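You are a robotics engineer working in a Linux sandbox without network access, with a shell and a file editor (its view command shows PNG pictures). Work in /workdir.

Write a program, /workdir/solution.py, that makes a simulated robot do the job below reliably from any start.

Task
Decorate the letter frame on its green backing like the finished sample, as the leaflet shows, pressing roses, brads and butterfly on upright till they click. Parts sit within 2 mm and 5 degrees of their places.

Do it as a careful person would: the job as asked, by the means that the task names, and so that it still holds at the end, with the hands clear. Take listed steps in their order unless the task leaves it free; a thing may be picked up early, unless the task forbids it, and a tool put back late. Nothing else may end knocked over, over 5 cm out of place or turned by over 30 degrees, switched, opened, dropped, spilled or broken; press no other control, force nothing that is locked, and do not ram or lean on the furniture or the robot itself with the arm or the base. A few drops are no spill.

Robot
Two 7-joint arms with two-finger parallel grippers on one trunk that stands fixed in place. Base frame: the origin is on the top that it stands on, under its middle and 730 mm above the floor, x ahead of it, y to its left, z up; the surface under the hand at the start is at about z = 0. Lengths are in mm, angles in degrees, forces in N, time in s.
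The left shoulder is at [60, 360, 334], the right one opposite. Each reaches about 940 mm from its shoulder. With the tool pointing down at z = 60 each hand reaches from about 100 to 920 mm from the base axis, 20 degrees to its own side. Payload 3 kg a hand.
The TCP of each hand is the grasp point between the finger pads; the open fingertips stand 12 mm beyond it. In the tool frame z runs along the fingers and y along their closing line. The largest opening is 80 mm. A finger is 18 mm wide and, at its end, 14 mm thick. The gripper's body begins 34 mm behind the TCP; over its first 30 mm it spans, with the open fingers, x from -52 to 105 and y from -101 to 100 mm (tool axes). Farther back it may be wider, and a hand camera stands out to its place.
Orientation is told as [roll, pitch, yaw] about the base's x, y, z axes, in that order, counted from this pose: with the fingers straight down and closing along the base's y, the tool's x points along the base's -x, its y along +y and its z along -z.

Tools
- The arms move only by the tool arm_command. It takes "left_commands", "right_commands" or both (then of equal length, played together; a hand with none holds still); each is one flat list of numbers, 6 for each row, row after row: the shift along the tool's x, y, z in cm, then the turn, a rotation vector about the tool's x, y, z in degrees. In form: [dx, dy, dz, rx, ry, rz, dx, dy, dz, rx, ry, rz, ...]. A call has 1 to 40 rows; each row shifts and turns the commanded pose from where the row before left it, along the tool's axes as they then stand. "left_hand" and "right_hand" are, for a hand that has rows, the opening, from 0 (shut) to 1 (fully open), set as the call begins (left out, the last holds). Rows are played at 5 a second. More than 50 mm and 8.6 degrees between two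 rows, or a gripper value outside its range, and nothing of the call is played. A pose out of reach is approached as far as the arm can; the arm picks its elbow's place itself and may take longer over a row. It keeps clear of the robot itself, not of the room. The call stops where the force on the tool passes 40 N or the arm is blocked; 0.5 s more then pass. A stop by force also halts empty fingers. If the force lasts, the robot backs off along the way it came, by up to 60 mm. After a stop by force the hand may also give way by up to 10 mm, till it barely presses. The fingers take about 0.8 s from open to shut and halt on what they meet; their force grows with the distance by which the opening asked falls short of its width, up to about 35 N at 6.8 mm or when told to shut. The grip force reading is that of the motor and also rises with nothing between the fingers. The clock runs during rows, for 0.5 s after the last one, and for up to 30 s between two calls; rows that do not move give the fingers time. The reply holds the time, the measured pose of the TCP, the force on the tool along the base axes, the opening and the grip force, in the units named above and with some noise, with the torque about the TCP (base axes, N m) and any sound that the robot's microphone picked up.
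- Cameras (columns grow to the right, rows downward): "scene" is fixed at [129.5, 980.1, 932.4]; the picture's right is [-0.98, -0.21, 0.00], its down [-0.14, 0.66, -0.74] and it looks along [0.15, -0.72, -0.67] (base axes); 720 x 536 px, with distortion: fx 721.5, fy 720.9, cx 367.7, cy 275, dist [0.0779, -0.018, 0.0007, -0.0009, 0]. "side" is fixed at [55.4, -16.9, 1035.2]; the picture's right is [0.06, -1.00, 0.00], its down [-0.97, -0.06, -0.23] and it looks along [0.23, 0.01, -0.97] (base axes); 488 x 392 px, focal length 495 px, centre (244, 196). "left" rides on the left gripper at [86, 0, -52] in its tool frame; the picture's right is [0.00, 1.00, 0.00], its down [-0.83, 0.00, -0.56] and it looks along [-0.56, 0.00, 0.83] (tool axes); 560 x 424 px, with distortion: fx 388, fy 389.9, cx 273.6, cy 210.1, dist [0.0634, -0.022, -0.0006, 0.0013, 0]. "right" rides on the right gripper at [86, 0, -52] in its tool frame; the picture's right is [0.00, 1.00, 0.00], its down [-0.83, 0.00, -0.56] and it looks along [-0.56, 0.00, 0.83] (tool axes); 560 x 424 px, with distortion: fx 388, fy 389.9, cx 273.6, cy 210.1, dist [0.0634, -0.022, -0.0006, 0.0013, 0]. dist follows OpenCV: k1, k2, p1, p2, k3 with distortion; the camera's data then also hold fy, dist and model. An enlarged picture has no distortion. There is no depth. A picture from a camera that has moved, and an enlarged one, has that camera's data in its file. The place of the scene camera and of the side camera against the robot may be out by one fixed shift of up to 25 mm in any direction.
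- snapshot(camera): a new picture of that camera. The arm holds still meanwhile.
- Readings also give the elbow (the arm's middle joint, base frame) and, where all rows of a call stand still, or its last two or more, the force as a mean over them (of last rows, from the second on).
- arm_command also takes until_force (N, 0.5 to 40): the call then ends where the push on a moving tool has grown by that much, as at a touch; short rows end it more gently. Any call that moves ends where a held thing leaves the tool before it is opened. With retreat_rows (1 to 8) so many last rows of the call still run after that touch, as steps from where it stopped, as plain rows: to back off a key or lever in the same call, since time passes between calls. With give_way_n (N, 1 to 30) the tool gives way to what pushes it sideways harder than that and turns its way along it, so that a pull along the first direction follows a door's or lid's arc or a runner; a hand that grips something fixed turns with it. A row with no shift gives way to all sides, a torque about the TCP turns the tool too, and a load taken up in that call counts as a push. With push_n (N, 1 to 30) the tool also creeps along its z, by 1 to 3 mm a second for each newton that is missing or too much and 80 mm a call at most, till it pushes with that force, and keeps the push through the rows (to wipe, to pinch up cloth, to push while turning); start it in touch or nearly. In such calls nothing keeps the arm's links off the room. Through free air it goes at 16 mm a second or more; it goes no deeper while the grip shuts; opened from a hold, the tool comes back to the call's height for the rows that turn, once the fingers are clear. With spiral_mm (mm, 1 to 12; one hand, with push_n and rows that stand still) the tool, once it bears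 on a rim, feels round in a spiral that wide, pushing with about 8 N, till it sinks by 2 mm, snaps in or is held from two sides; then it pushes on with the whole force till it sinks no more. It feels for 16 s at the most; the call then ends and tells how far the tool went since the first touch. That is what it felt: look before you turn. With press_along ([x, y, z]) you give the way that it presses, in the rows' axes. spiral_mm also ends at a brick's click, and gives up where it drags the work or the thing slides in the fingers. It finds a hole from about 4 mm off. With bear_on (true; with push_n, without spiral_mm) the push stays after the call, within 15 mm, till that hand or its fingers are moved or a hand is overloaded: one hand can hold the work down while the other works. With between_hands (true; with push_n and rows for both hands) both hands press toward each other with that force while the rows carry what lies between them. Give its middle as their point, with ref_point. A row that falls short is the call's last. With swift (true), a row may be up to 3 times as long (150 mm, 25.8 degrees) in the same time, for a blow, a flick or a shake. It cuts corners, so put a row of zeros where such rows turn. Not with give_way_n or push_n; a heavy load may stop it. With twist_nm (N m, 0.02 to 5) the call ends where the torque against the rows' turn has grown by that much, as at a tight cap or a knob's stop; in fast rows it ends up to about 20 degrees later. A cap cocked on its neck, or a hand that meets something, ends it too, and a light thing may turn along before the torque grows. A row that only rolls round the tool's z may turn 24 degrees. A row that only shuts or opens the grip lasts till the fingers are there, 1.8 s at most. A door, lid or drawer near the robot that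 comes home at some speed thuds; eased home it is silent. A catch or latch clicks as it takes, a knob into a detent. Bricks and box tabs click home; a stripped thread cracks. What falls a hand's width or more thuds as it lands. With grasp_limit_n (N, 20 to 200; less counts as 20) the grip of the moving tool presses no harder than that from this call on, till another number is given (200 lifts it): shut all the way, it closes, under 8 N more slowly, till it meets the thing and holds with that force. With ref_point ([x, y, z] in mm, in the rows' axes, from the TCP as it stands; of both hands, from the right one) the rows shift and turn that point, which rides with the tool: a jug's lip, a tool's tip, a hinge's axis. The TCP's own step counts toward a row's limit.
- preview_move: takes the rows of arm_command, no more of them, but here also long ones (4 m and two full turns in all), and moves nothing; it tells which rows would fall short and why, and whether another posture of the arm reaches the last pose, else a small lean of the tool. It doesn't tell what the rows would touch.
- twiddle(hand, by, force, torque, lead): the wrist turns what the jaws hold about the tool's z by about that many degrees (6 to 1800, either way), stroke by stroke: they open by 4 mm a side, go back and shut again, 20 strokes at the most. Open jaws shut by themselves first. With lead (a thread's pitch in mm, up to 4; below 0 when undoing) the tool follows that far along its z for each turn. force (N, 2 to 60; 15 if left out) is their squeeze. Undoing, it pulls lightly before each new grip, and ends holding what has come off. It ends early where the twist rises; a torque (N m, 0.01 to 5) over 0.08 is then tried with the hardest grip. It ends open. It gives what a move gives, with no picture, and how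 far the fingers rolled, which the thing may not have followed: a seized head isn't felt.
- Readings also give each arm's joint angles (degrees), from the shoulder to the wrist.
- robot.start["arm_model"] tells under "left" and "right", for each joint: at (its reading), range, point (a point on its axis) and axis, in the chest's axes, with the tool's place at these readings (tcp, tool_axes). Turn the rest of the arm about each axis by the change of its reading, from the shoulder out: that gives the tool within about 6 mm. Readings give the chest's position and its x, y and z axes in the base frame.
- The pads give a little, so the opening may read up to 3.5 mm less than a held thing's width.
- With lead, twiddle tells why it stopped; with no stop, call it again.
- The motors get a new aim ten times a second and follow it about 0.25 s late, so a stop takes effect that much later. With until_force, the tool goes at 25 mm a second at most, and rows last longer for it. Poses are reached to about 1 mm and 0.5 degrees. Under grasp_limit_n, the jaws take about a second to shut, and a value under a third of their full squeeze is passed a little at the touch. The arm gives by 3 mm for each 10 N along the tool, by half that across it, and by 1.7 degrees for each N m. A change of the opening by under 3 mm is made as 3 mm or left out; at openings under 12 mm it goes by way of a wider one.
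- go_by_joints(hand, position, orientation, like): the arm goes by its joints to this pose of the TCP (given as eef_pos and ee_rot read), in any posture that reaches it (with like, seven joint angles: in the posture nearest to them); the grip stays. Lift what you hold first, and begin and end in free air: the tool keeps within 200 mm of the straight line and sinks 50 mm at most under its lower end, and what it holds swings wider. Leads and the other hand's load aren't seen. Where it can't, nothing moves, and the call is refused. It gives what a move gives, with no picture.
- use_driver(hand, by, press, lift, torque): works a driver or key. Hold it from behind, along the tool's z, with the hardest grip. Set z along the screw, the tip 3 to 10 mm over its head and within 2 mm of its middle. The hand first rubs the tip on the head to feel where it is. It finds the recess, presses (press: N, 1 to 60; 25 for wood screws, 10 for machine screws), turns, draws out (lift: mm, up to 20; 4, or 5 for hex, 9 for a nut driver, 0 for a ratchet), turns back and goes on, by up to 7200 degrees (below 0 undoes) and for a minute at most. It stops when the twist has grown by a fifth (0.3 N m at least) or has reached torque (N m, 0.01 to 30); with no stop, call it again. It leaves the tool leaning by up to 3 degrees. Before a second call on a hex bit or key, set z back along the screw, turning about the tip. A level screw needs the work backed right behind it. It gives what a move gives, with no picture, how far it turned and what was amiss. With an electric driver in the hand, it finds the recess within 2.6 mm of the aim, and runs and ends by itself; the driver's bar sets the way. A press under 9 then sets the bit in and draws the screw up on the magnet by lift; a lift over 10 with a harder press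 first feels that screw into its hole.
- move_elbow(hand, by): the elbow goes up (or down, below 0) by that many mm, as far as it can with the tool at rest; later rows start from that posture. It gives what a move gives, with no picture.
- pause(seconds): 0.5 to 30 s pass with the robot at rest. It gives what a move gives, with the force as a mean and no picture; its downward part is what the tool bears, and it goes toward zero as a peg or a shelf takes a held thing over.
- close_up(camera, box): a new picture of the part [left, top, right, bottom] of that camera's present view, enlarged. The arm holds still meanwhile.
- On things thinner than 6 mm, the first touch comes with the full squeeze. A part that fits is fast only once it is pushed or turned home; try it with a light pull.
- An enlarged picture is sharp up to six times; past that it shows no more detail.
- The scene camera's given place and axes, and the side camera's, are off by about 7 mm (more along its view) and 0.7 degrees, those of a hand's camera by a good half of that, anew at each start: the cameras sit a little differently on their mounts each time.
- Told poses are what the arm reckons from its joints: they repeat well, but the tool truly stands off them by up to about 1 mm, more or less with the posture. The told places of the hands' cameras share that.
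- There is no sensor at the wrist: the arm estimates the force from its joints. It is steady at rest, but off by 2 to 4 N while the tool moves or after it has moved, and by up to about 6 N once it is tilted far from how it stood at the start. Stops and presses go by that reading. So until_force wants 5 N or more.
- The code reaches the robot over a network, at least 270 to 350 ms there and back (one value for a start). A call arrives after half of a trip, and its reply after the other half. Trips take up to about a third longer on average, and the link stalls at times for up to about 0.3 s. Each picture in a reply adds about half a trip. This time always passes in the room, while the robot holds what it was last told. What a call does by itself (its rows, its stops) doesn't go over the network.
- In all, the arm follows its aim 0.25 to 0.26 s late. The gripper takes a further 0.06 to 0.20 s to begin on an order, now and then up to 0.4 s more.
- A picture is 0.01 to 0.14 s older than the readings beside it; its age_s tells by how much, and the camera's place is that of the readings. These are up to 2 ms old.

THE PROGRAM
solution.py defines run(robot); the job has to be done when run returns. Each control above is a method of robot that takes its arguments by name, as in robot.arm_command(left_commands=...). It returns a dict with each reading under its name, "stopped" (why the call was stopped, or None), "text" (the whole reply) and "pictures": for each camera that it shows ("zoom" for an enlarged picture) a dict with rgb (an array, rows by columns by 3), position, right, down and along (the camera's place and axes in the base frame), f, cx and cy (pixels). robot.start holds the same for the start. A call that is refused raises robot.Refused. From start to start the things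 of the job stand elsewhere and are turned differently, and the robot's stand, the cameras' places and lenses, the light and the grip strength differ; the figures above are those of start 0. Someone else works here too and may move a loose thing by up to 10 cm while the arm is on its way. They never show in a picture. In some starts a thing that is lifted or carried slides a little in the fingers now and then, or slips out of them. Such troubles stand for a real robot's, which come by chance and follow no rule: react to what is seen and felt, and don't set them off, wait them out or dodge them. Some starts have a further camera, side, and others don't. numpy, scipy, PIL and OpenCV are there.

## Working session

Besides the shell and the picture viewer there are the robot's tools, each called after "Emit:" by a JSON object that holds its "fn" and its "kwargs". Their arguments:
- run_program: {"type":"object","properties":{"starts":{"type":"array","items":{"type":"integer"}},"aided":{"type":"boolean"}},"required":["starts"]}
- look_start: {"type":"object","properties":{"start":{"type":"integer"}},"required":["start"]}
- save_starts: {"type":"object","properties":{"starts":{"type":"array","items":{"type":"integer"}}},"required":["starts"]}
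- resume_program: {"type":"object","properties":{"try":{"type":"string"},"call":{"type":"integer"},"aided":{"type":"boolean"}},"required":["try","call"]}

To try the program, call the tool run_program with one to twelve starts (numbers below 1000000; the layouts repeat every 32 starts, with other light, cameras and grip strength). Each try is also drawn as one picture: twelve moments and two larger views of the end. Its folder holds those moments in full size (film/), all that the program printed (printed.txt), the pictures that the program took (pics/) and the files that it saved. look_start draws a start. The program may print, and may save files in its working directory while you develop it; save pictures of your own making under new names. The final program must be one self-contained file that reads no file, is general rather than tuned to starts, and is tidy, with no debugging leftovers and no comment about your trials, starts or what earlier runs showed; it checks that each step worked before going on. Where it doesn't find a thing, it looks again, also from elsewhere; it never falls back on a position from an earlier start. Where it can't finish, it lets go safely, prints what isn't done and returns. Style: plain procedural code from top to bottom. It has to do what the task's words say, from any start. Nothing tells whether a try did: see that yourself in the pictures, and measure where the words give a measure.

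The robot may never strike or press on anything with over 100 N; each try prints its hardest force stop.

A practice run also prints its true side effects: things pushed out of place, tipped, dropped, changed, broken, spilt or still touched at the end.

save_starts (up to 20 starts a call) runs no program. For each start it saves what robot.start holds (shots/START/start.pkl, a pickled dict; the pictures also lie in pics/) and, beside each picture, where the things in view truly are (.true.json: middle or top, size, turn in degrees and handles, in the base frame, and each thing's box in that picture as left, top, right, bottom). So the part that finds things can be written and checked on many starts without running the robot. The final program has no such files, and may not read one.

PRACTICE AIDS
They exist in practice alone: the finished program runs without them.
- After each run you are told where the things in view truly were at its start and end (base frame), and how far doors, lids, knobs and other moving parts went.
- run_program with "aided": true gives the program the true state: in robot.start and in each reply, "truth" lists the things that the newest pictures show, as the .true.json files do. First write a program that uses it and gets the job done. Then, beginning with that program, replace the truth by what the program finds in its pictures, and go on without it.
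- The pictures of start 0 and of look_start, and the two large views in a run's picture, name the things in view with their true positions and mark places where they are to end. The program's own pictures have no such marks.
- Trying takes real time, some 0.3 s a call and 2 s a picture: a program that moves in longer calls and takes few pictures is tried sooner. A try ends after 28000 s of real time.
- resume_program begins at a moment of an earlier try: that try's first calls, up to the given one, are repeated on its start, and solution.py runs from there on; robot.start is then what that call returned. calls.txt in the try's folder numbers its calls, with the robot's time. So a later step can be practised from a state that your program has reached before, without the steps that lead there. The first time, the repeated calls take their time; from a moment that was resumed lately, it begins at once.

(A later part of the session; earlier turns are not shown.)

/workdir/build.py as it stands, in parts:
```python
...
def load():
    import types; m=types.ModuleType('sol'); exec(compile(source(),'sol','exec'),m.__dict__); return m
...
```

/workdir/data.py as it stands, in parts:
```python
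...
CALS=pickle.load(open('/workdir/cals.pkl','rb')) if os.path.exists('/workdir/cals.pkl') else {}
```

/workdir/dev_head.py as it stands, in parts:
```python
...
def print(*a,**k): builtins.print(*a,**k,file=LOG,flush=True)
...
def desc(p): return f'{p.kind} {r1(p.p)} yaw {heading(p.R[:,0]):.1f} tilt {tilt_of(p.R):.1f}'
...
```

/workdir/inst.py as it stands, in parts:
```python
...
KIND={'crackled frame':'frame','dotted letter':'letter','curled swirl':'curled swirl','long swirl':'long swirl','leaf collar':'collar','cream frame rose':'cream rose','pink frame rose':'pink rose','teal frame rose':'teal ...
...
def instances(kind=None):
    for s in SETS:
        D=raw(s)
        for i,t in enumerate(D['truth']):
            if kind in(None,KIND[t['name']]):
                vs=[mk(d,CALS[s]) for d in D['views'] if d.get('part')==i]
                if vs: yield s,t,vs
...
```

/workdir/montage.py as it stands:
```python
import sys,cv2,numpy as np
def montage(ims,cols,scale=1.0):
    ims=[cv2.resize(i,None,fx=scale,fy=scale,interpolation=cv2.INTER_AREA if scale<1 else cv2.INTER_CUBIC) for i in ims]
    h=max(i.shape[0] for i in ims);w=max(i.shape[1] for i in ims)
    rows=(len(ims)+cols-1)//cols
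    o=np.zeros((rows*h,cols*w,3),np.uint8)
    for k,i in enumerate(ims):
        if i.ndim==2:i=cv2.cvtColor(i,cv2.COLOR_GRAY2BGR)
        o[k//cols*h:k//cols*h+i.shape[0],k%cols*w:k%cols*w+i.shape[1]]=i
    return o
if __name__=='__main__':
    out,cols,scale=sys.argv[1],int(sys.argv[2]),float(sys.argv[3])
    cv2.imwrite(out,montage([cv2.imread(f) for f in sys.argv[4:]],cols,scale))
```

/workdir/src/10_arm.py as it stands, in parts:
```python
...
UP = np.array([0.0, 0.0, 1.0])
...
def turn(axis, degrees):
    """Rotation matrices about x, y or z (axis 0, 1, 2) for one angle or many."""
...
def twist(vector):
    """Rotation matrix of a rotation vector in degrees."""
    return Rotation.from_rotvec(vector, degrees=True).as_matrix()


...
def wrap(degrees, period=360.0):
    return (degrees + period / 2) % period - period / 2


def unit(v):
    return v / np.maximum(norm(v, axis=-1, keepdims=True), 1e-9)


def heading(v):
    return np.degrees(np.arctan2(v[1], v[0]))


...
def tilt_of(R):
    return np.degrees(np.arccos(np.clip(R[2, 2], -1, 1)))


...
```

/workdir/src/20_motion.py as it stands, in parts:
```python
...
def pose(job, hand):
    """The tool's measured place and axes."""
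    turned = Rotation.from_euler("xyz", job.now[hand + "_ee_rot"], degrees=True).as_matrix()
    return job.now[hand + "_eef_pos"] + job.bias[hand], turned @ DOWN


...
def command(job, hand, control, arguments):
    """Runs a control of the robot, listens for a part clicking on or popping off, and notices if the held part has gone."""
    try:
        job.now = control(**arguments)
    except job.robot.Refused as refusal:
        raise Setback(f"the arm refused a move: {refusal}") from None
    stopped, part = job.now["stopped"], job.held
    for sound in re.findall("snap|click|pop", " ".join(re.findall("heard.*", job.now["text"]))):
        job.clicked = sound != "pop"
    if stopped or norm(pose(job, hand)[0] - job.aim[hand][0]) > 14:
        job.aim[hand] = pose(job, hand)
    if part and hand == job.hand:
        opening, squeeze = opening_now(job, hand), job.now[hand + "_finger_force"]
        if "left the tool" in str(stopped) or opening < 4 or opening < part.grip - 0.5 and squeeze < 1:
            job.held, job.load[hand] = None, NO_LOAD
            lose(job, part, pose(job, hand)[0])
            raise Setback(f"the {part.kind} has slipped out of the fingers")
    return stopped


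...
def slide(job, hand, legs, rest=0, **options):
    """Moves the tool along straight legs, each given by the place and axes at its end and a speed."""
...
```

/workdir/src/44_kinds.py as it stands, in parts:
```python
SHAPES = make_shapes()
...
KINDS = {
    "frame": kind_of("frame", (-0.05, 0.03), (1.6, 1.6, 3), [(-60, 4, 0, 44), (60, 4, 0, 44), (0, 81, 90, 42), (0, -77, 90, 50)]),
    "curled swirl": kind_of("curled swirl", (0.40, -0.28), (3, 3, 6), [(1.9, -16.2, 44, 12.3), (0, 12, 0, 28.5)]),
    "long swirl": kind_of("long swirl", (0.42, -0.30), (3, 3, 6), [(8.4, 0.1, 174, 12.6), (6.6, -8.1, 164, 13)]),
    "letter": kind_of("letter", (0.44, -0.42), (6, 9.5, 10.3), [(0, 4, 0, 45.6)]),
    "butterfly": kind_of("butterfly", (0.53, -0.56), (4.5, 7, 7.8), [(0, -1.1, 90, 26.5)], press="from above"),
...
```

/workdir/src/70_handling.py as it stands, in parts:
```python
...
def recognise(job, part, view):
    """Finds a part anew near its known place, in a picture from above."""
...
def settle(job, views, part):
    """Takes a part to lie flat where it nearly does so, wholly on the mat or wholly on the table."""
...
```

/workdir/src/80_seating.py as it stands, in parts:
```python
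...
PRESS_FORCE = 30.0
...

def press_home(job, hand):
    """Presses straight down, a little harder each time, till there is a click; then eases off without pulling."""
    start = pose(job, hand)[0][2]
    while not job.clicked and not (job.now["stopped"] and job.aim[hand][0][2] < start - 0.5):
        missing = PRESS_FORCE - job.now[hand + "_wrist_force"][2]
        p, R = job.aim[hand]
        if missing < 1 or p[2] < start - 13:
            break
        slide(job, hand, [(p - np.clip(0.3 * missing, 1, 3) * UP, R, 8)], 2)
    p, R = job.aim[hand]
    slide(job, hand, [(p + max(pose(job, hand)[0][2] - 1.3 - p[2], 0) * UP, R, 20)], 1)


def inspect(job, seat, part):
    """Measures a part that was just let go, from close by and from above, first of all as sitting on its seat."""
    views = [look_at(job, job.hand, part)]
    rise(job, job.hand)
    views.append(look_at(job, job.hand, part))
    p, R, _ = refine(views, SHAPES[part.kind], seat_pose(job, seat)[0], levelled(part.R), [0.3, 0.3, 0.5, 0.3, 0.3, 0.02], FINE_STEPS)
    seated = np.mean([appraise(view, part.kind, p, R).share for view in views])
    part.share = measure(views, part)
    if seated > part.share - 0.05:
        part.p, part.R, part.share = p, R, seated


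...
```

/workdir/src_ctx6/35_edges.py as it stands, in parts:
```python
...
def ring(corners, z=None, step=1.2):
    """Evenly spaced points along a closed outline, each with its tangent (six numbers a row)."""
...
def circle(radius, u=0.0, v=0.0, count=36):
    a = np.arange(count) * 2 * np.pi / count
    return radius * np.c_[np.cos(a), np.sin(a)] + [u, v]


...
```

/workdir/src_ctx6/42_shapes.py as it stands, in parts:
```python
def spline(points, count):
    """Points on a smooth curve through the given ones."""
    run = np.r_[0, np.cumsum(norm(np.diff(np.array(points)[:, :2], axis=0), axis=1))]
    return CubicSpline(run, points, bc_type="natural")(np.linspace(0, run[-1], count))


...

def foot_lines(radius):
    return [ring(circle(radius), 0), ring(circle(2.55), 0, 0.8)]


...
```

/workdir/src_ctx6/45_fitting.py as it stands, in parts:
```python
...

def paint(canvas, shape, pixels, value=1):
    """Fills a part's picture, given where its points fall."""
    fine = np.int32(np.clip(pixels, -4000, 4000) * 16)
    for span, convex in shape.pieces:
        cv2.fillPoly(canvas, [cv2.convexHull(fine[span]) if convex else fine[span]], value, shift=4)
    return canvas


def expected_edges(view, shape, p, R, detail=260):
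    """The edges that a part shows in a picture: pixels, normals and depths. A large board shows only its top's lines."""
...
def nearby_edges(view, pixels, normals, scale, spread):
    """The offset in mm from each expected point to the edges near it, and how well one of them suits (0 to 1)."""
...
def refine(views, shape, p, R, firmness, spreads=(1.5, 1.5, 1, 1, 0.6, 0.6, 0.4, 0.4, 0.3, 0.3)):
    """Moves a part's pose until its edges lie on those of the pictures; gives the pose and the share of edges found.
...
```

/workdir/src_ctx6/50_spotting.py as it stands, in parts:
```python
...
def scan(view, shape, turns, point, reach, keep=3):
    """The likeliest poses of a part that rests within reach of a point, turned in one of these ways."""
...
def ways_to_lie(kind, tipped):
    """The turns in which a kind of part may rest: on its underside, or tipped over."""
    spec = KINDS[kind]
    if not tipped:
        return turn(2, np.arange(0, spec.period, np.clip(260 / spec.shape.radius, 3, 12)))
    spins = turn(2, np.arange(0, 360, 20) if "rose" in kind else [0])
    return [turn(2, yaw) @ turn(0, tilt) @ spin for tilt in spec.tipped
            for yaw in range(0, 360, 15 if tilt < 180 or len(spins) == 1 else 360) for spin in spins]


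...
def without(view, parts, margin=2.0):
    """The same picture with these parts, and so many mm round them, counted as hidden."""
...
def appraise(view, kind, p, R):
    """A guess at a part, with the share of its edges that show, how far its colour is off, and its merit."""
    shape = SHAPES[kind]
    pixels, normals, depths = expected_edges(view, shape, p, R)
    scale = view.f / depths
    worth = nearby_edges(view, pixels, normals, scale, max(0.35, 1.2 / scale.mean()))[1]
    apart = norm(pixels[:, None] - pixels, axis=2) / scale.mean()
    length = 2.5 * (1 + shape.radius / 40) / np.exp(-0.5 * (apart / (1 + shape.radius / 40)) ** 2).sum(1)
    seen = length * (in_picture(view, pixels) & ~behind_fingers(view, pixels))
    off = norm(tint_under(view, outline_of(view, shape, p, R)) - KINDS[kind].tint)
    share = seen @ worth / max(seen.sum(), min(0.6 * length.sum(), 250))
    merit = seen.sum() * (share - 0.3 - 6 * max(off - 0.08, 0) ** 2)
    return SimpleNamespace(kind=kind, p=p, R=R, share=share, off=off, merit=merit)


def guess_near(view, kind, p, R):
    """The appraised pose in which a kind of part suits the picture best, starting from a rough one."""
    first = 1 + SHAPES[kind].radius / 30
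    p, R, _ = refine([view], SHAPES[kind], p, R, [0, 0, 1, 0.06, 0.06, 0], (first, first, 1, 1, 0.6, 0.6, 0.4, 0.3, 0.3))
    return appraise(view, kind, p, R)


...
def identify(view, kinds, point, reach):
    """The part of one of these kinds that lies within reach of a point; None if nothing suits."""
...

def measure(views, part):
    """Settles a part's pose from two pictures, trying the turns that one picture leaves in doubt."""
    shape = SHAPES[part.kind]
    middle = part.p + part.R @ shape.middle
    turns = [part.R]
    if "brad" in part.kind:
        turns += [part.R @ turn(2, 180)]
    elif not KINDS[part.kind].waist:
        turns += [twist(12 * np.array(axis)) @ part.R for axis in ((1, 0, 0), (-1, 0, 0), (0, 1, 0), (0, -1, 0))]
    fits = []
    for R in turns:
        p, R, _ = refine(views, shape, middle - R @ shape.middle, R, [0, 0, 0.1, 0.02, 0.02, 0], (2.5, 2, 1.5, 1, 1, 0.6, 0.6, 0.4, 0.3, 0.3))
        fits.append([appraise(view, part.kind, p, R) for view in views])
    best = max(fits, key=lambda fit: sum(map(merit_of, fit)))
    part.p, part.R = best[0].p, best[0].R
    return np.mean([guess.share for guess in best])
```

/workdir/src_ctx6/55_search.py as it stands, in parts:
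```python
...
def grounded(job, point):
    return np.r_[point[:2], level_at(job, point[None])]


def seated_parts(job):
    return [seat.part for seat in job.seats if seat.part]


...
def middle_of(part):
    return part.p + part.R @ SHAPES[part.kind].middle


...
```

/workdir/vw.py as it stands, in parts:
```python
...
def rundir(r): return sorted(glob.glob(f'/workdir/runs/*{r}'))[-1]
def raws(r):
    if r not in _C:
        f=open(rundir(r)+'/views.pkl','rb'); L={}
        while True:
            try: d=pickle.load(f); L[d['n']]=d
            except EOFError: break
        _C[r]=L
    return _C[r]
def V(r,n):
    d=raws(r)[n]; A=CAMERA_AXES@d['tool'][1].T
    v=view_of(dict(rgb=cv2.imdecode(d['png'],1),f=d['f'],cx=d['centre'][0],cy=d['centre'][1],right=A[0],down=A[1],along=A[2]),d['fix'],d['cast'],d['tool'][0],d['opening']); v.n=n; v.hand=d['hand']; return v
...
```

```bash
cd /workdir && python3 - <<'E'
def sub(f,a,b,n=1):
    s=open(f).read(); assert s.count(a)>=1,(f,a); assert n==0 or s.count(a)==n,(f,a,s.count(a)); open(f,'w').write(s.replace(a,b))
f='src/80_seating.py'
s=open(f).read()
a=s.index('def press_home'); b=s.index('def inspect')
s=s[:a]+'''def press_home(job, hand):
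    """Presses straight down, a little harder each time, till there is a click; then eases off without pulling."""
    lowest = pose(job, hand)[0][2] - 13
    while not job.clicked:
        (p, R), missing = job.aim[hand], PRESS_FORCE - job.now[hand + "_wrist_force"][2]
        if missing < 1 or p[2] < lowest or slide(job, hand, [(p - np.clip(0.3 * missing, 1, 3) * UP, R, 8)], 2):
            break
    p, R = job.aim[hand]
    slide(job, hand, [(p + max(pose(job, hand)[0][2] - 1.3 - p[2], 0) * UP, R, 20)], 1)


'''+s[b:]
open(f,'w').write(s)
sub('src/20_motion.py','''    if stopped or norm(pose(job, hand)[0] - job.aim[hand][0]) > 14:''','''    if stopped or "out of reach" in job.now["text"] or norm(pose(job, hand)[0] - job.aim[hand][0]) > 20:''')
sub('src/45_fitting.py','''def paint(''','''FINE_STEPS = (0.8, 0.6, 0.6, 0.4, 0.4, 0.3, 0.3)


def paint(''')
E
cat > t8.py <<'E'
# offline: recognise+measure+settle on recorded pick views vs truth
from vw import *
import json,re,time,inst
YB=json.load(open('yb.json'))
def cases(runs):
    for r in runs:
        start=int(r.split('start')[1]); T=[t for t in json.load(open(f'shots/{start%32}/pics/000_scene.true.json'))['things'] if t['name'] in inst.KIND]
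        L=open(rundir(r)+'/log.txt').read().split('\n'); last=None; first=set()
        for i,l in enumerate(L):
            m=re.match(r'measure \[(\d+), (\d+)\] ([a-z ]+) \[([^]]*)\]',l)
            if not m or not any(x.startswith(f'ident {m[1]} ') or m[3]=='frame' and x.startswith('plan') for x in L[i-5:i]): continue
            a,b,kind=int(m[1]),int(m[2]),m[3]; p=np.array(eval(m[4])); d=raws(r)[a]
            c=[q for q in d['parts'] if q[0]==kind]
            if not c: continue
            q=min(c,key=lambda q:norm(q[1]-p))
            ts=[t for t in T if inst.KIND[t['name']]==kind and norm(np.array(t['centre'][:2])-p[:2])<14]
            yield r,a,b,q,d,ts[0] if ts else None
def job_of(d,q):
    job=SimpleNamespace(backing=SimpleNamespace(kind='backing',p=d['backing'][0],R=d['backing'][1]),loose=[SimpleNamespace(kind=k,p=p,R=R,merit=50,share=.7) for k,p,R in d['parts']],
        seats=[SimpleNamespace(kind=k,part=SimpleNamespace(kind=k,p=p,R=R)) for k,p,R in d['seated']] or [SimpleNamespace(part=None)],lost_at=None)
    part=[x for x in job.loose if x.p is q[1]][0]; return job,part
def seen(job,part,r,n):
    others=[o for o in job.loose if o is not part]+[o for o in seated_parts(job)[1:] if o.p[2]>part.p[2]-4]
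    return without(V(r,n),others,1.0)
RUNS=['016_start38','016_start42','016_start64','016_start69','017_start70','017_start74','017_start96','017_start101']
if __name__=='__main__':
    runs=sys.argv[2:] or RUNS; out={}; t0=time.time()
    for r,a,b,q,d,t in cases(runs):
        if sys.argv[1] not in q[0] and sys.argv[1]!='all': continue
        job,part=job_of(d,q); views=[seen(job,part,r,n) for n in (a,b)]
        try: recognise(job,part,views[0])
        except Setback as e: print(r,a,e); continue
        y0=heading(part.R[:,0]); s=measure(views,part); y1=heading(part.R[:,0]); t1=tilt_of(part.R); settle(job,views,part)
        sh=[appraise(v,part.kind,part.p,part.R).share for v in views]
        e=[wrap(y-t['yaw'],KINDS[part.kind].period) for y in (y0,y1,heading(part.R[:,0]))] if t else None
        if t and t['tilt']==0 and abs(e[2])<12: out.setdefault(part.kind,[]).append(e)
        if min(sh)<.62 or t and (t['tilt']==0 and abs(e[2])>1.5 or abs(t['tilt']-tilt_of(part.R))>5) or sys.argv[1]!='all': print(r[4:],a,part.kind,part.p.round(1),'tilt',round(t1),round(tilt_of(part.R)),t and t['tilt'],'yawerr',np.round(e,1) if t else '','share',np.round(sh,2))
    for k,e in out.items(): print(k,len(e),'mean',np.mean(e,0),'sd',np.std(e,0))
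    print(time.time()-t0)
E
OMP_NUM_THREADS=1 python3 t8.py all
```

```text
start70 48 curled swirl [ 391.4 -346.8    6.2] tilt 5 0 0 yawerr [ 0.2 -1.   0.1] share [0.89 0.1 ]
start74 224 cream rose [ 336.8 -148.4   25.2] tilt 176 176 None yawerr  share [0.47 0.6 ]
start74 228 cream rose [ 345.1 -192.1   26.1] tilt 169 169 None yawerr  share [0.49 0.34]
start96 179 teal rose [ 159.2 -255.2   -3.3] tilt 11 11 0 yawerr [-0.1 -0.1 -0.1] share [0.69 0.65]
start96 273 cream rose [ 343.7 -352.7    5. ] tilt 30 30 0 yawerr [-4.7 -2.5 -2.5] share [0.5  0.41]
start101 53 long swirl [ 472.1 -329.4    6.4] tilt 1 1 0 yawerr [-0.5 -0.2 -0.2] share [0.89 0.05]
start101 117 pearl [172.   18.7  17.5] tilt 177 177 0 yawerr [-0.1 -0.3 -0.3] share [0.72 0.62]
start101 152 steel brad [167.7 -27.5   0.9] tilt 24 24 40 yawerr [143.9 136.3 136.3] share [0.57 0.74]
start101 154 steel brad [166.6 -27.1   5.6] tilt 31 31 40 yawerr [4.4 1.5 1.5] share [0.88 0.9 ]
start101 156 steel brad [168.1 -27.6   2.6] tilt 30 30 40 yawerr [3.3 1.2 1.2] share [0.75 0.77]
start101 159 steel brad [168.2 -27.2   4.3] tilt 31 31 40 yawerr [5.9 4.9 4.9] share [0.87 0.9 ]
frame 4 mean [-0.44 -0.43 -0.43] sd [0.23 0.22 0.22]
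curled swirl 3 mean [0.45 0.04 0.27] sd [0.45 0.84 0.24]
letter 3 mean [-0.09 -0.11 -0.09] sd [0.24 0.23 0.2 ]
butterfly 3 mean [ 0.27 -0.02 -0.04] sd [0.48 0.26 0.26]
collar 7 mean [-0.09 -0.11 -0.09] sd [0.29 0.29 0.29]
pearl 3 mean [ 0.15 -0.08 -0.14] sd [0.17 0.15 0.31]
brass brad 3 mean [ 0.13  0.01 -0.08] sd [0.18 0.41 0.29]
steel brad 5 mean [-0.5  -1.81 -0.78] sd [1.48 2.02 0.24]
teal rose 6 mean [0.02 0.15 0.14] sd [0.28 0.36 0.32]
pink rose 2 mean [-0.1  -0.08 -0.11] sd [0.05 0.01 0.04]
long swirl 2 mean [-0.53 -0.4  -0.29] sd [0.03 0.23 0.12]
cream rose 2 mean [-2.27 -1.17 -1.17] sd [2.45 1.3  1.3 ]
30.468640327453613
```

```bash
cd /workdir && grep -n -B3 -A16 'measure \[179' runs/017_start96/log.txt | grep -v '^[0-9]*-  \[' | cut -c1-170; python3 montage.py v/a.png 7 1 runs/017_start96/tiles/{179,180,181,184}_* runs/017_start101/tiles/{117,118,119,120,121,122}_*; python3 - <<'E'
import json
for s,k in ((0,'teal'),(5,'pearl')):
    print([t for t in json.load(open(f'/workdir/shots/{s}/pics/000_scene.true.json'))['things'] if k in t['name']])
E
```

```text
590-ident 179 1 [156.0,-255.0,0.0] teal rose [156.9,-255.9,0.1] yaw 134.9 tilt 0.6 m92 s0.89 o0.04
591-plan teal rose left [159.2,-255.3,20.0] yaw 15 lean 46 w 23.6 cost 16.3 STAGE
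593:measure [179, 180] teal rose [159.2,-255.2,-3.3] yaw 134.9 tilt 11.1 s0.67 moved [2.25,0.64,-3.43] [3.2,-11.2,0.5]
594-plan teal rose left [159.8,-255.2,16.6] yaw 16 lean 43 w 23.6 cost 18.5 STAGE
597-hold 181 teal rose shift [1.23,0.07,-0.82] turn [-0.2,8.4,-0.1] s0.80 at [-11.2,0.1,15.2] axis [0.717,-0.004,-0.697]
600-hold 182 teal rose shift [0.63,-0.02,-0.29] turn [-0.1,2.0,0.2] s0.84 at [-10.4,0.1,15.1] axis [0.693,-0.004,-0.721]
608-plan teal rose left [245.1,-214.4,22.6] yaw -135 lean 0 w 23.6 cost 1.2 direct
[{'name': 'teal frame rose', 'centre': [213.0, -116.0, 15.0], 'size': [24.0, 24.0, 17.0], 'yaw': 84.0, 'tilt': 0, 'foot_top_z': [6.0, 23.0], 'box': [443, 231, 456, 242]}, {'name': 'teal frame rose', 'centre': [268.0, -154.0, 15.0], 'size': [24.0, 24.0, 17.0], 'yaw': -15.0, 'tilt': 0, 'foot_top_z': [6.0, 23.0], 'box': [418, 216, 432, 227]}, {'name': 'teal frame rose', 'centre': [157.0, -256.0, 9.0], 'size': [24.0, 24.0, 17.0], 'yaw': 135.0, 'tilt': 0, 'foot_top_z': [0.0, 17.0], 'box': [478, 195, 492, 207]}]
[{'name': 'pearl brad', 'centre': [171.0, 19.0, 14.0], 'size': [14.0, 14.0, 15.0], 'yaw': 63.0, 'tilt': 0, 'foot_top_z': [6.0, 21.0], 'box': [408, 280, 417, 290]}]
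```

View /workdir/v/a.png

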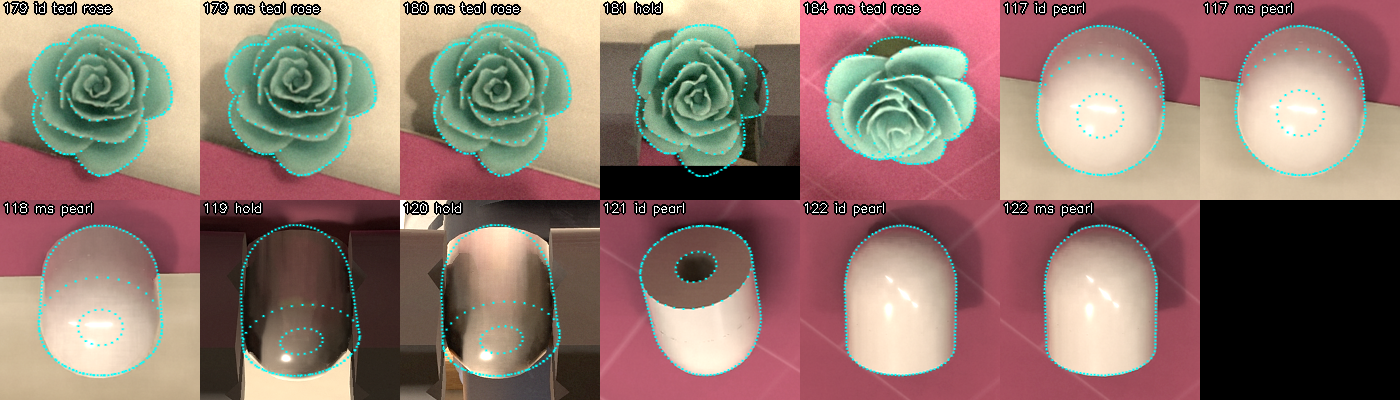

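```bash
cd /workdir && cat > /tmp/c.py <<'E'
import sys; sys.path.insert(0,'/workdir')
from t8 import *
for r,a,b,q,d,t in cases(['017_start101']):
    if a in(117,):
        job,part=job_of(d,q); v=seen(job,part,r,a); print(desc(part)); point=grounded(job,middle_of(part)); print(point)
        for tipped in (0,1):
            for p,R in scan(v,SHAPES[part.kind],ways_to_lie(part.kind,tipped),point,13):
                g=guess_near(v,part.kind,p,R); print(desc(g))
                px,n,dep=expected_edges(v,SHAPES[g.kind],g.p,g.R); w=nearby_edges(v,px,n,v.f/dep,.35)[1]; print((w*9).astype(int).tolist().__str__().replace(', ',''))
        print(v.grain)
E
python3 /tmp/c.py; grep -n 'pearl' runs/017_start101/log.txt | head -8 | cut -c1-200
```

```text
18:ident 9 11 [303.0,136.0,6.0] pearl [301.8,136.1,6.0] yaw -1.2 tilt 0.5 m36 s0.98 o0.03
25:ident 14 11 [168.0,17.0,0.0] pearl [169.4,16.9,0.0] yaw -6.1 tilt 1.2 m32 s0.94 o0.03
27:LOOSE 7 [('frame', '[402.0,287.0,7.0]', 0, 721), ('butterfly', '[211.0,345.0,6.0]', 8, 116), ('pearl', '[302.0,136.0,6.0]', 0, 36), ('steel brad', '[344.0,129.0,6.0]', 1, 35), ('collar', '[202.0,-8
58:LOOSE 17 [('frame', '[402.0,287.0,7.0]', 0, 721), ('butterfly', '[211.0,345.0,6.0]', 8, 116), ('pearl', '[302.0,136.0,6.0]', 0, 36), ('steel brad', '[344.0,129.0,6.0]', 1, 35), ('collar', '[202.0,-
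330:plan pearl right [301.9,136.0,20.5] yaw 104 lean 0 w 14 cost 3.4 direct
335:ident 109 1 [302.0,136.0,6.0] pearl [300.7,137.7,6.0] yaw -0.2 tilt 0.5 m33 s0.97 o0.08
336:plan pearl right [300.8,137.8,20.5] yaw 104 lean 0 w 14 cost -1.6 direct
338:measure [109, 110] pearl [300.8,137.6,6.5] yaw 0.7 tilt 0.3 s0.96 moved [0.02,-0.17,0.58] [0.6,0.2,1.3]Traceback (most recent call last):
  File "/tmp/c.py", line 5, in <module>
    job,part=job_of(d,q); v=seen(job,part,r,a); print(desc(part)); point=grounded(job,middle_of(part)); print(point)
                                                      ~~~~^^^^^^
  File "/workdir/vw.py", line 24, in desc
    def desc(p): return f'{p.kind} {p.p.round(1)} yaw {heading(p.R[:,0]):.1f} tilt {tilt_of(p.R):.1f}'+(f' m{p.merit:.0f} s{p.share:.2f} o{p.off:.2f}' if hasattr(p,'share') else '')
                                                                                                                                           ^^^^^
AttributeError: 'types.SimpleNamespace' object has no attribute 'off'
```

```bash
cd /workdir && sed -i 's/merit=50,share=.7)/merit=50,share=.7,off=0)/' t8.py && python3 /tmp/c.py
```

```text
pearl [169.4  16.9   0. ] yaw -6.1 tilt 1.2 m50 s0.70 o0.00
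[169.29  16.85   0.  ]
pearl [169.2  18.2   0.2] yaw 2.5 tilt 5.6 m31 s0.93 o0.05
[888888888888888888888887777787777788888888888888888888888888888888887777878888742347667788888888888888888888888888]
pearl [170.8  18.5  15.3] yaw 76.9 tilt 178.9 m32 s0.74 o0.05
[888888888888888888888808888888888888888878877888887788778877888888887788888888888826088888888888888888888888888888847475756636474888887888888788778888801311102211000082100]
pearl [170.9  18.5  15.4] yaw 149.0 tilt 179.5 m32 s0.75 o0.05
[888888888888888888888880878888888888888888888888888777777777777788888888888888888881658888888888888888888888888888888888886782477756773673888888887778811000122120220200008]
pearl [170.8  18.5  15.4] yaw 62.9 tilt 179.1 m34 s0.77 o0.05
[888888888888888888888808888888888888888888888888887777777877888888888888888888888837488888888888888888888888888888857578767753764888888887788888888887812212212110010541006]
0.0118406825
```

```bash
cd /workdir && cat t3.py; sed -n 1,62p src/35_edges.py
```

```text
from inst import *
import time,sys
S.KINDS=KINDS={k:SimpleNamespace(shape=SH[k],period={'collar':72,'pearl':1}.get(k,360),tipped={'teal rose':[62],'pink rose':[45],'cream rose':[38],'pearl':[98,125,150,175],'brass brad':[35,90,180],'steel brad':[35,90,180]}.get(k,[])) for k in SH}
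rng=np.random.default_rng(0); rows=[]; ims=[]
for s,t,vs in instances():
    k=KIND[t['name']]
    if k=='frame': continue
    for v in vs[:2]:
        c=np.array(t['centre'],float); B,BR=CALS[s]['B'+v.hand]; c[2]=B[2]-14+(6 if t['foot_top_z'][0]>3 else 0); c[:2]+=rng.normal(0,3,2); res={}
        t0=time.time()
        for kk in SH:
            if kk=='frame': continue
            for tip in (False,True):
                if tip and (not KINDS[kk].tipped or t['tilt']<20 and 'rose' in kk): continue
                sh=SH[kk]; r=[refine([v],sh,p,R,[0,0,1,.06,.06,0],(1+sh.radius/30,1+sh.radius/30,1,1,.6,.6,.4,.3,.3)) for p,R in scan(v,sh,ways_to_lie(kk,tip),c,sh.radius*.6+8)]
                res[kk,tip]=max(r,key=lambda a:a[2])
        mine=max([a for a in res if a[0]==k],key=lambda a:res[a][2]); p,R,sc=res[mine]; other=sorted([a for a in res if a[0]!=k],key=lambda a:-res[a][2])
        rows.append(dict(s=s,k=k,tag=v.tag,hand=v.hand,t=t,res={a:(*b,colour_within(v,SH[a[0]],b[0],b[1])) for a,b in res.items()},mine=mine))
        dy=wrap(heading(R[:,0])-t['yaw'],KINDS[k].period); dp=p+R@SH[k].middle-t['centre']
        bad=abs(tilt_of(R)-t['tilt'])>7 or (abs(dy)>4 and t['tilt']<20) or sc<res[other[0]][2]
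        if bad or t['tilt']>20: print(s,k,v.tag,'tilt',t['tilt'],round(tilt_of(R)),'dyaw',round(dy,1),'sc',round(sc,2),[(a[0],int(a[1]),round(float(res[a][2]),2)) for a in other[:2]],round(time.time()-t0,1),'BAD'*int(bad),flush=True); ims.append(show(v,SH[k],p,R,150,f'{s} {k} {t["tilt"]}'))
pickle.dump(rows,open('rows.pkl','wb')); cv2.imwrite('v/a.png',montage(ims,10))
# ---------------------------------------------------------------- edges

def ring(corners, z=None, step=1.2):
    """Evenly spaced points along a closed outline, each with its tangent (six numbers a row)."""
    corners = np.array(corners, float)
    if z is not None:
        corners = np.c_[corners, np.full(len(corners), z)]
    closed = np.r_[corners, corners[:1]]
    run = np.r_[0, np.cumsum(norm(np.diff(closed, axis=0), axis=1))]
    at = (np.arange(max(int(run[-1] / step), 12)) + 0.5) / max(int(run[-1] / step), 12) * run[-1]
    before, here, after = (np.stack([np.interp(at + d, run, c, period=run[-1]) for c in closed.T], 1) for d in (-0.4, 0, 0.4))
    return np.c_[here, unit(after - before)]


def with_tangents(points):
    return np.c_[points, unit(np.gradient(points, axis=0))]


def rectangle(width, height, u=0.0, v=0.0):
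    return np.array([[-1, -1], [1, -1], [1, 1], [-1, 1]]) * [width / 2, height / 2] + [u, v]


def circle(radius, u=0.0, v=0.0, count=36):
    a = np.arange(count) * 2 * np.pi / count
    return radius * np.c_[np.cos(a), np.sin(a)] + [u, v]


def carried(lines, p, R):
    """Points with tangents, taken from a part's axes to the base's."""
    return np.c_[lines[:, :3] @ R.T + p, lines[:, 3:6] @ R.T]


def traced(view, lines):
    """Where outline points fall in a picture, their outward normals there, and the pixels per mm."""
    pixels = project(view, lines[:, :3])
    normals = unit(project(view, lines[:, :3] + 0.2 * lines[:, 3:6]) - pixels)[:, ::-1] * [-1, 1]
    return pixels, normals, view.f / np.maximum((lines[:, :3] - view.position) @ view.axes[2], 1)


def edge_profiles(view, pixels, normals, scale, offsets):
    """How steeply the colour changes across the outline, at these offsets in mm from each of its points."""
    places = pixels[:, None] + normals[:, None] * (offsets * scale[:, None])[..., None]
    gx, gy = (sample(slope, places) for slope in view.slopes)
    nx, ny = normals[:, None, None, 0], normals[:, None, None, 1]
    across, along = norm(gx * nx + gy * ny, axis=-1), norm(gy * nx - gx * ny, axis=-1)
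    return np.maximum(across - along, 0) * in_picture(view, places)


def strongest_edges(view, lines, reach):
    """For each outline point: its pixel, its normal in mm per pixel, the offset of the best edge, and whether there is one."""
    pixels, normals, scale = traced(view, lines)
    offsets = np.linspace(-reach, reach, 41)
    profile = edge_profiles(view, pixels, normals, scale, offsets)
    best, peak = profile.argmax(1), profile.max(1)
    crest = np.maximum(profile - 0.6 * peak[:, None], 0) * (abs(offsets - offsets[best, None]) < 2.5 / scale[:, None])
    found = (peak > 0.025) & (best > 0) & (best < 40) & in_picture(view, pixels)
    return pixels, normals / scale[:, None], crest @ offsets / (crest.sum(1) + 1e-9), found


def behind_fingers(view, pixels):
    x, y = np.clip(pixels, 0, [559, 419]).astype(int).T
    return view.hidden[y, x] > 0
```

```bash
cd /workdir && cat > t9.py <<'E'
# offline: identify+measure on aided datasets vs truth
from inst import *
import time,sys
rng=np.random.default_rng(0); ims=[]; E={}; t0=time.time()
for s,t,vs in instances():
    k=KIND[t['name']]
    if k=='frame' or len(vs)<2 or (sys.argv[1]=='round' and not KINDS[k].waist) or (sys.argv[1]=='tipped' and t['tilt']<13): continue
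    for v in vs: v.cast=np.zeros(2)
    c=np.array(t['centre'],float); B,BR=CALS[s]['B'+vs[0].hand]; c[2]=B[2]-14+(6 if t['foot_top_z'][0]>3 else 0); c[:2]+=rng.normal(0,2,2)
    g=identify(vs[0],[k],c,8)
    if not g: print(s,k,t['tilt'],'NONE'); continue
    t1=tilt_of(g.R); sh=measure(vs[:2],g); dy=wrap(heading(g.R[:,0])-t['yaw'],KINDS[k].period)
    if t['tilt']==0: E.setdefault(k,[]).append((dy,tilt_of(g.R),sh))
    if abs(tilt_of(g.R)-t['tilt'])>5 or abs(dy)>2 and t['tilt']<13 or t['tilt']>13: print(s,k,[v.tag for v in vs[:2]],'tilt',t['tilt'],round(t1),round(tilt_of(g.R)),'dyaw',round(dy,1),'share',round(g.share,2),round(sh,2),flush=True)
for k,e in E.items(): print(k,len(e),np.mean(e,0),np.std(e,0))
print(time.time()-t0)
E
(OMP_NUM_THREADS=1 python3 t9.py all > /tmp/t9a.txt 2>&1 &) ; sleep 5; python3 - <<'E'
def sub(f,a,b,n=1):
    s=open(f).read(); assert s.count(a)>=1,(f,a); assert n==0 or s.count(a)==n,(f,a,s.count(a)); open(f,'w').write(s.replace(a,b))
f='/workdir/src/50_spotting.py'
sub(f,'''    spins = turn(2, np.arange(0, 360, 20) if "rose" in kind else [0])
    return [turn(2, yaw) @ turn(0, tilt) @ spin for tilt in spec.tipped
            for yaw in range(0, 360, 15 if tilt < 180 or len(spins) == 1 else 360) for spin in spins]''',
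'''    return [turn(2, yaw) @ turn(0, tilt) @ turn(2, spin) for tilt in spec.tipped for yaw in range(0, 360, 15)
            for spin in range(0, 360, 20 if tilt < 80 else 360)]''')
sub(f,'''    merit = seen.sum() * (share - 0.3 - 6 * max(off - 0.08, 0) ** 2)
''','''    merit = seen.sum() * (share - 0.3 - 6 * max(off - 0.08, 0) ** 2)
    if len(shape.under) and unit(view.position - p) @ R[:, 2] < -0.45:
        merit -= 10 * max(0.6 - worth[-len(HOLE):].mean(), 0) / 0.6
''')
s=open(f).read()
a=s.index('def measure')
s=s[:a]+'''def measure(views, part):
    """Settles a part's pose from two pictures, trying the depths and turns that one picture leaves in doubt."""
    shape, middle = SHAPES[part.kind], middle_of(part)
    starts = [(middle + depth * unit(views[0].position - middle), part.R, FINE_STEPS) for depth in (0, 3, -3, 6, -6)]
    turns = [part.R]
    if "brad" in part.kind:
        turns += [part.R @ turn(2, 180)]
    elif not KINDS[part.kind].waist:
        turns += [twist(12 * np.array(axis)) @ part.R for axis in ((1, 0, 0), (-1, 0, 0), (0, 1, 0), (0, -1, 0))]
    fits = []
    for start, R, steps in starts + [(middle, R, (2.5, 2, 1.5, 1) + FINE_STEPS) for R in turns]:
        p, R, _ = refine(views, shape, start - R @ shape.middle, R, [0, 0, 0.1, 0.02, 0.02, 0], steps)
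        fits.append([appraise(view, part.kind, p, R) for view in views])
    best = max(fits, key=lambda fit: sum(map(merit_of, fit)))
    part.p, part.R = best[0].p, best[0].R
    return np.mean([guess.share for guess in best])
'''
open(f,'w').write(s)
f='/workdir/src/42_shapes.py'
sub(f,'''def foot_lines(radius):
    return [ring(circle(radius), 0), ring(circle(2.55), 0, 0.8)]''','''def foot_lines(radius):
    return [ring(circle(radius), 0), HOLE]''')
sub(f,'''def spline(''','''HOLE = ring(circle(2.55), 0, 0.8)


def spline(''')
E
cd /workdir; OMP_NUM_THREADS=1 python3 t9.py all > /tmp/t9b.txt 2>&1; sleep 20; cat /tmp/t9a.txt; echo; cat /tmp/t9b.txt
```

```text
34 long swirl ['top', 'side'] tilt 18 5 17 dyaw -0.2 share 0.7 0.81
34 pearl ['top', 'side'] tilt 98 91 99 dyaw -0.1 share 0.89 0.92
45 butterfly ['top', 'side'] tilt 24 19 24 dyaw 0.1 share 0.75 0.78
39 teal rose ['top', 'side'] tilt 62 63 63 dyaw 1.3 share 0.85 0.79
39 steel brad ['top', 'side'] tilt 0 3 2 dyaw 2.4 share 0.96 0.81
39 pearl ['top', 'side'] tilt 167 167 167 dyaw 0.4 share 0.98 0.83
52 cream rose ['top', 'side'] tilt 38 38 38 dyaw 0.0 share 0.74 0.71
52 teal rose ['top', 'side'] tilt 62 62 62 dyaw -0.7 share 0.83 0.84
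56 steel brad ['top', 'side'] tilt 180 177 178 dyaw 21.7 share 0.98 0.84
60 cream rose ['top', 'side'] tilt 38 38 38 dyaw -0.1 share 0.74 0.65
60 brass brad ['top', 'side'] tilt 90 88 88 dyaw -179.6 share 0.95 0.89
60 steel brad ['top', 'side'] tilt 0 1 1 dyaw -2.4 share 0.94 0.83
letter 6 [0.01 0.37 0.84] [0.14 0.16 0.02]
curled swirl 5 [0.16 0.74 0.89] [0.14 0.13 0.03]
cream rose 4 [0.12 0.71 0.8 ] [0.15 0.34 0.02]
pink rose 5 [-0.29  1.75  0.77] [0.35 1.35 0.05]
teal rose 14 [0.06 0.81 0.89] [0.33 0.4  0.03]
long swirl 3 [0.1  0.35 0.86] [0.22 0.19 0.03]
collar 10 [-0.16  0.79  0.88] [0.26 0.22 0.03]
steel brad 8 [-0.81  1.53  0.85] [1.37 0.64 0.02]
butterfly 4 [0.12 1.45 0.79] [0.18 0.38 0.02]
brass brad 3 [0.18 1.65 0.88] [0.41 0.16 0.02]
pearl 3 [0.05 3.06 0.88] [0.24 0.19 0.06]
23.896225452423096

34 long swirl ['top', 'side'] tilt 18 5 16 dyaw -0.2 share 0.7 0.8
34 pearl ['top', 'side'] tilt 98 91 99 dyaw -0.0 share 0.89 0.92
45 butterfly ['top', 'side'] tilt 24 19 24 dyaw 0.1 share 0.75 0.78
39 teal rose ['top', 'side'] tilt 62 63 62 dyaw 0.6 share 0.85 0.8
39 steel brad ['top', 'side'] tilt 0 3 2 dyaw 2.4 share 0.96 0.81
39 pearl ['top', 'side'] tilt 167 167 167 dyaw -0.4 share 0.98 0.83
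52 cream rose ['top', 'side'] tilt 38 38 38 dyaw -0.0 share 0.74 0.71
52 teal rose ['top', 'side'] tilt 62 62 62 dyaw -0.6 share 0.83 0.85
56 steel brad ['top', 'side'] tilt 180 177 178 dyaw -158.4 share 0.98 0.84
60 cream rose ['top', 'side'] tilt 38 38 38 dyaw -0.2 share 0.74 0.66
60 brass brad ['top', 'side'] tilt 90 88 88 dyaw 0.3 share 0.95 0.89
letter 6 [0.01 0.33 0.84] [0.13 0.09 0.02]
curled swirl 5 [0.17 0.78 0.89] [0.15 0.12 0.03]
cream rose 4 [0.13 0.71 0.8 ] [0.15 0.35 0.02]
pink rose 5 [-0.24  0.96  0.78] [0.41 0.42 0.04]
teal rose 14 [0.06 0.83 0.89] [0.33 0.4  0.03]
long swirl 3 [0.11 0.38 0.86] [0.25 0.15 0.03]
collar 10 [-0.16  0.8   0.88] [0.26 0.25 0.03]
steel brad 8 [0.06 1.67 0.85] [1.06 0.56 0.03]
butterfly 4 [0.11 1.41 0.8 ] [0.22 0.39 0.02]
brass brad 3 [0.19 1.33 0.88] [0.28 0.1  0.02]
pearl 3 [-0.33  2.47  0.88] [0.06 0.73 0.06]
33.99703884124756
```

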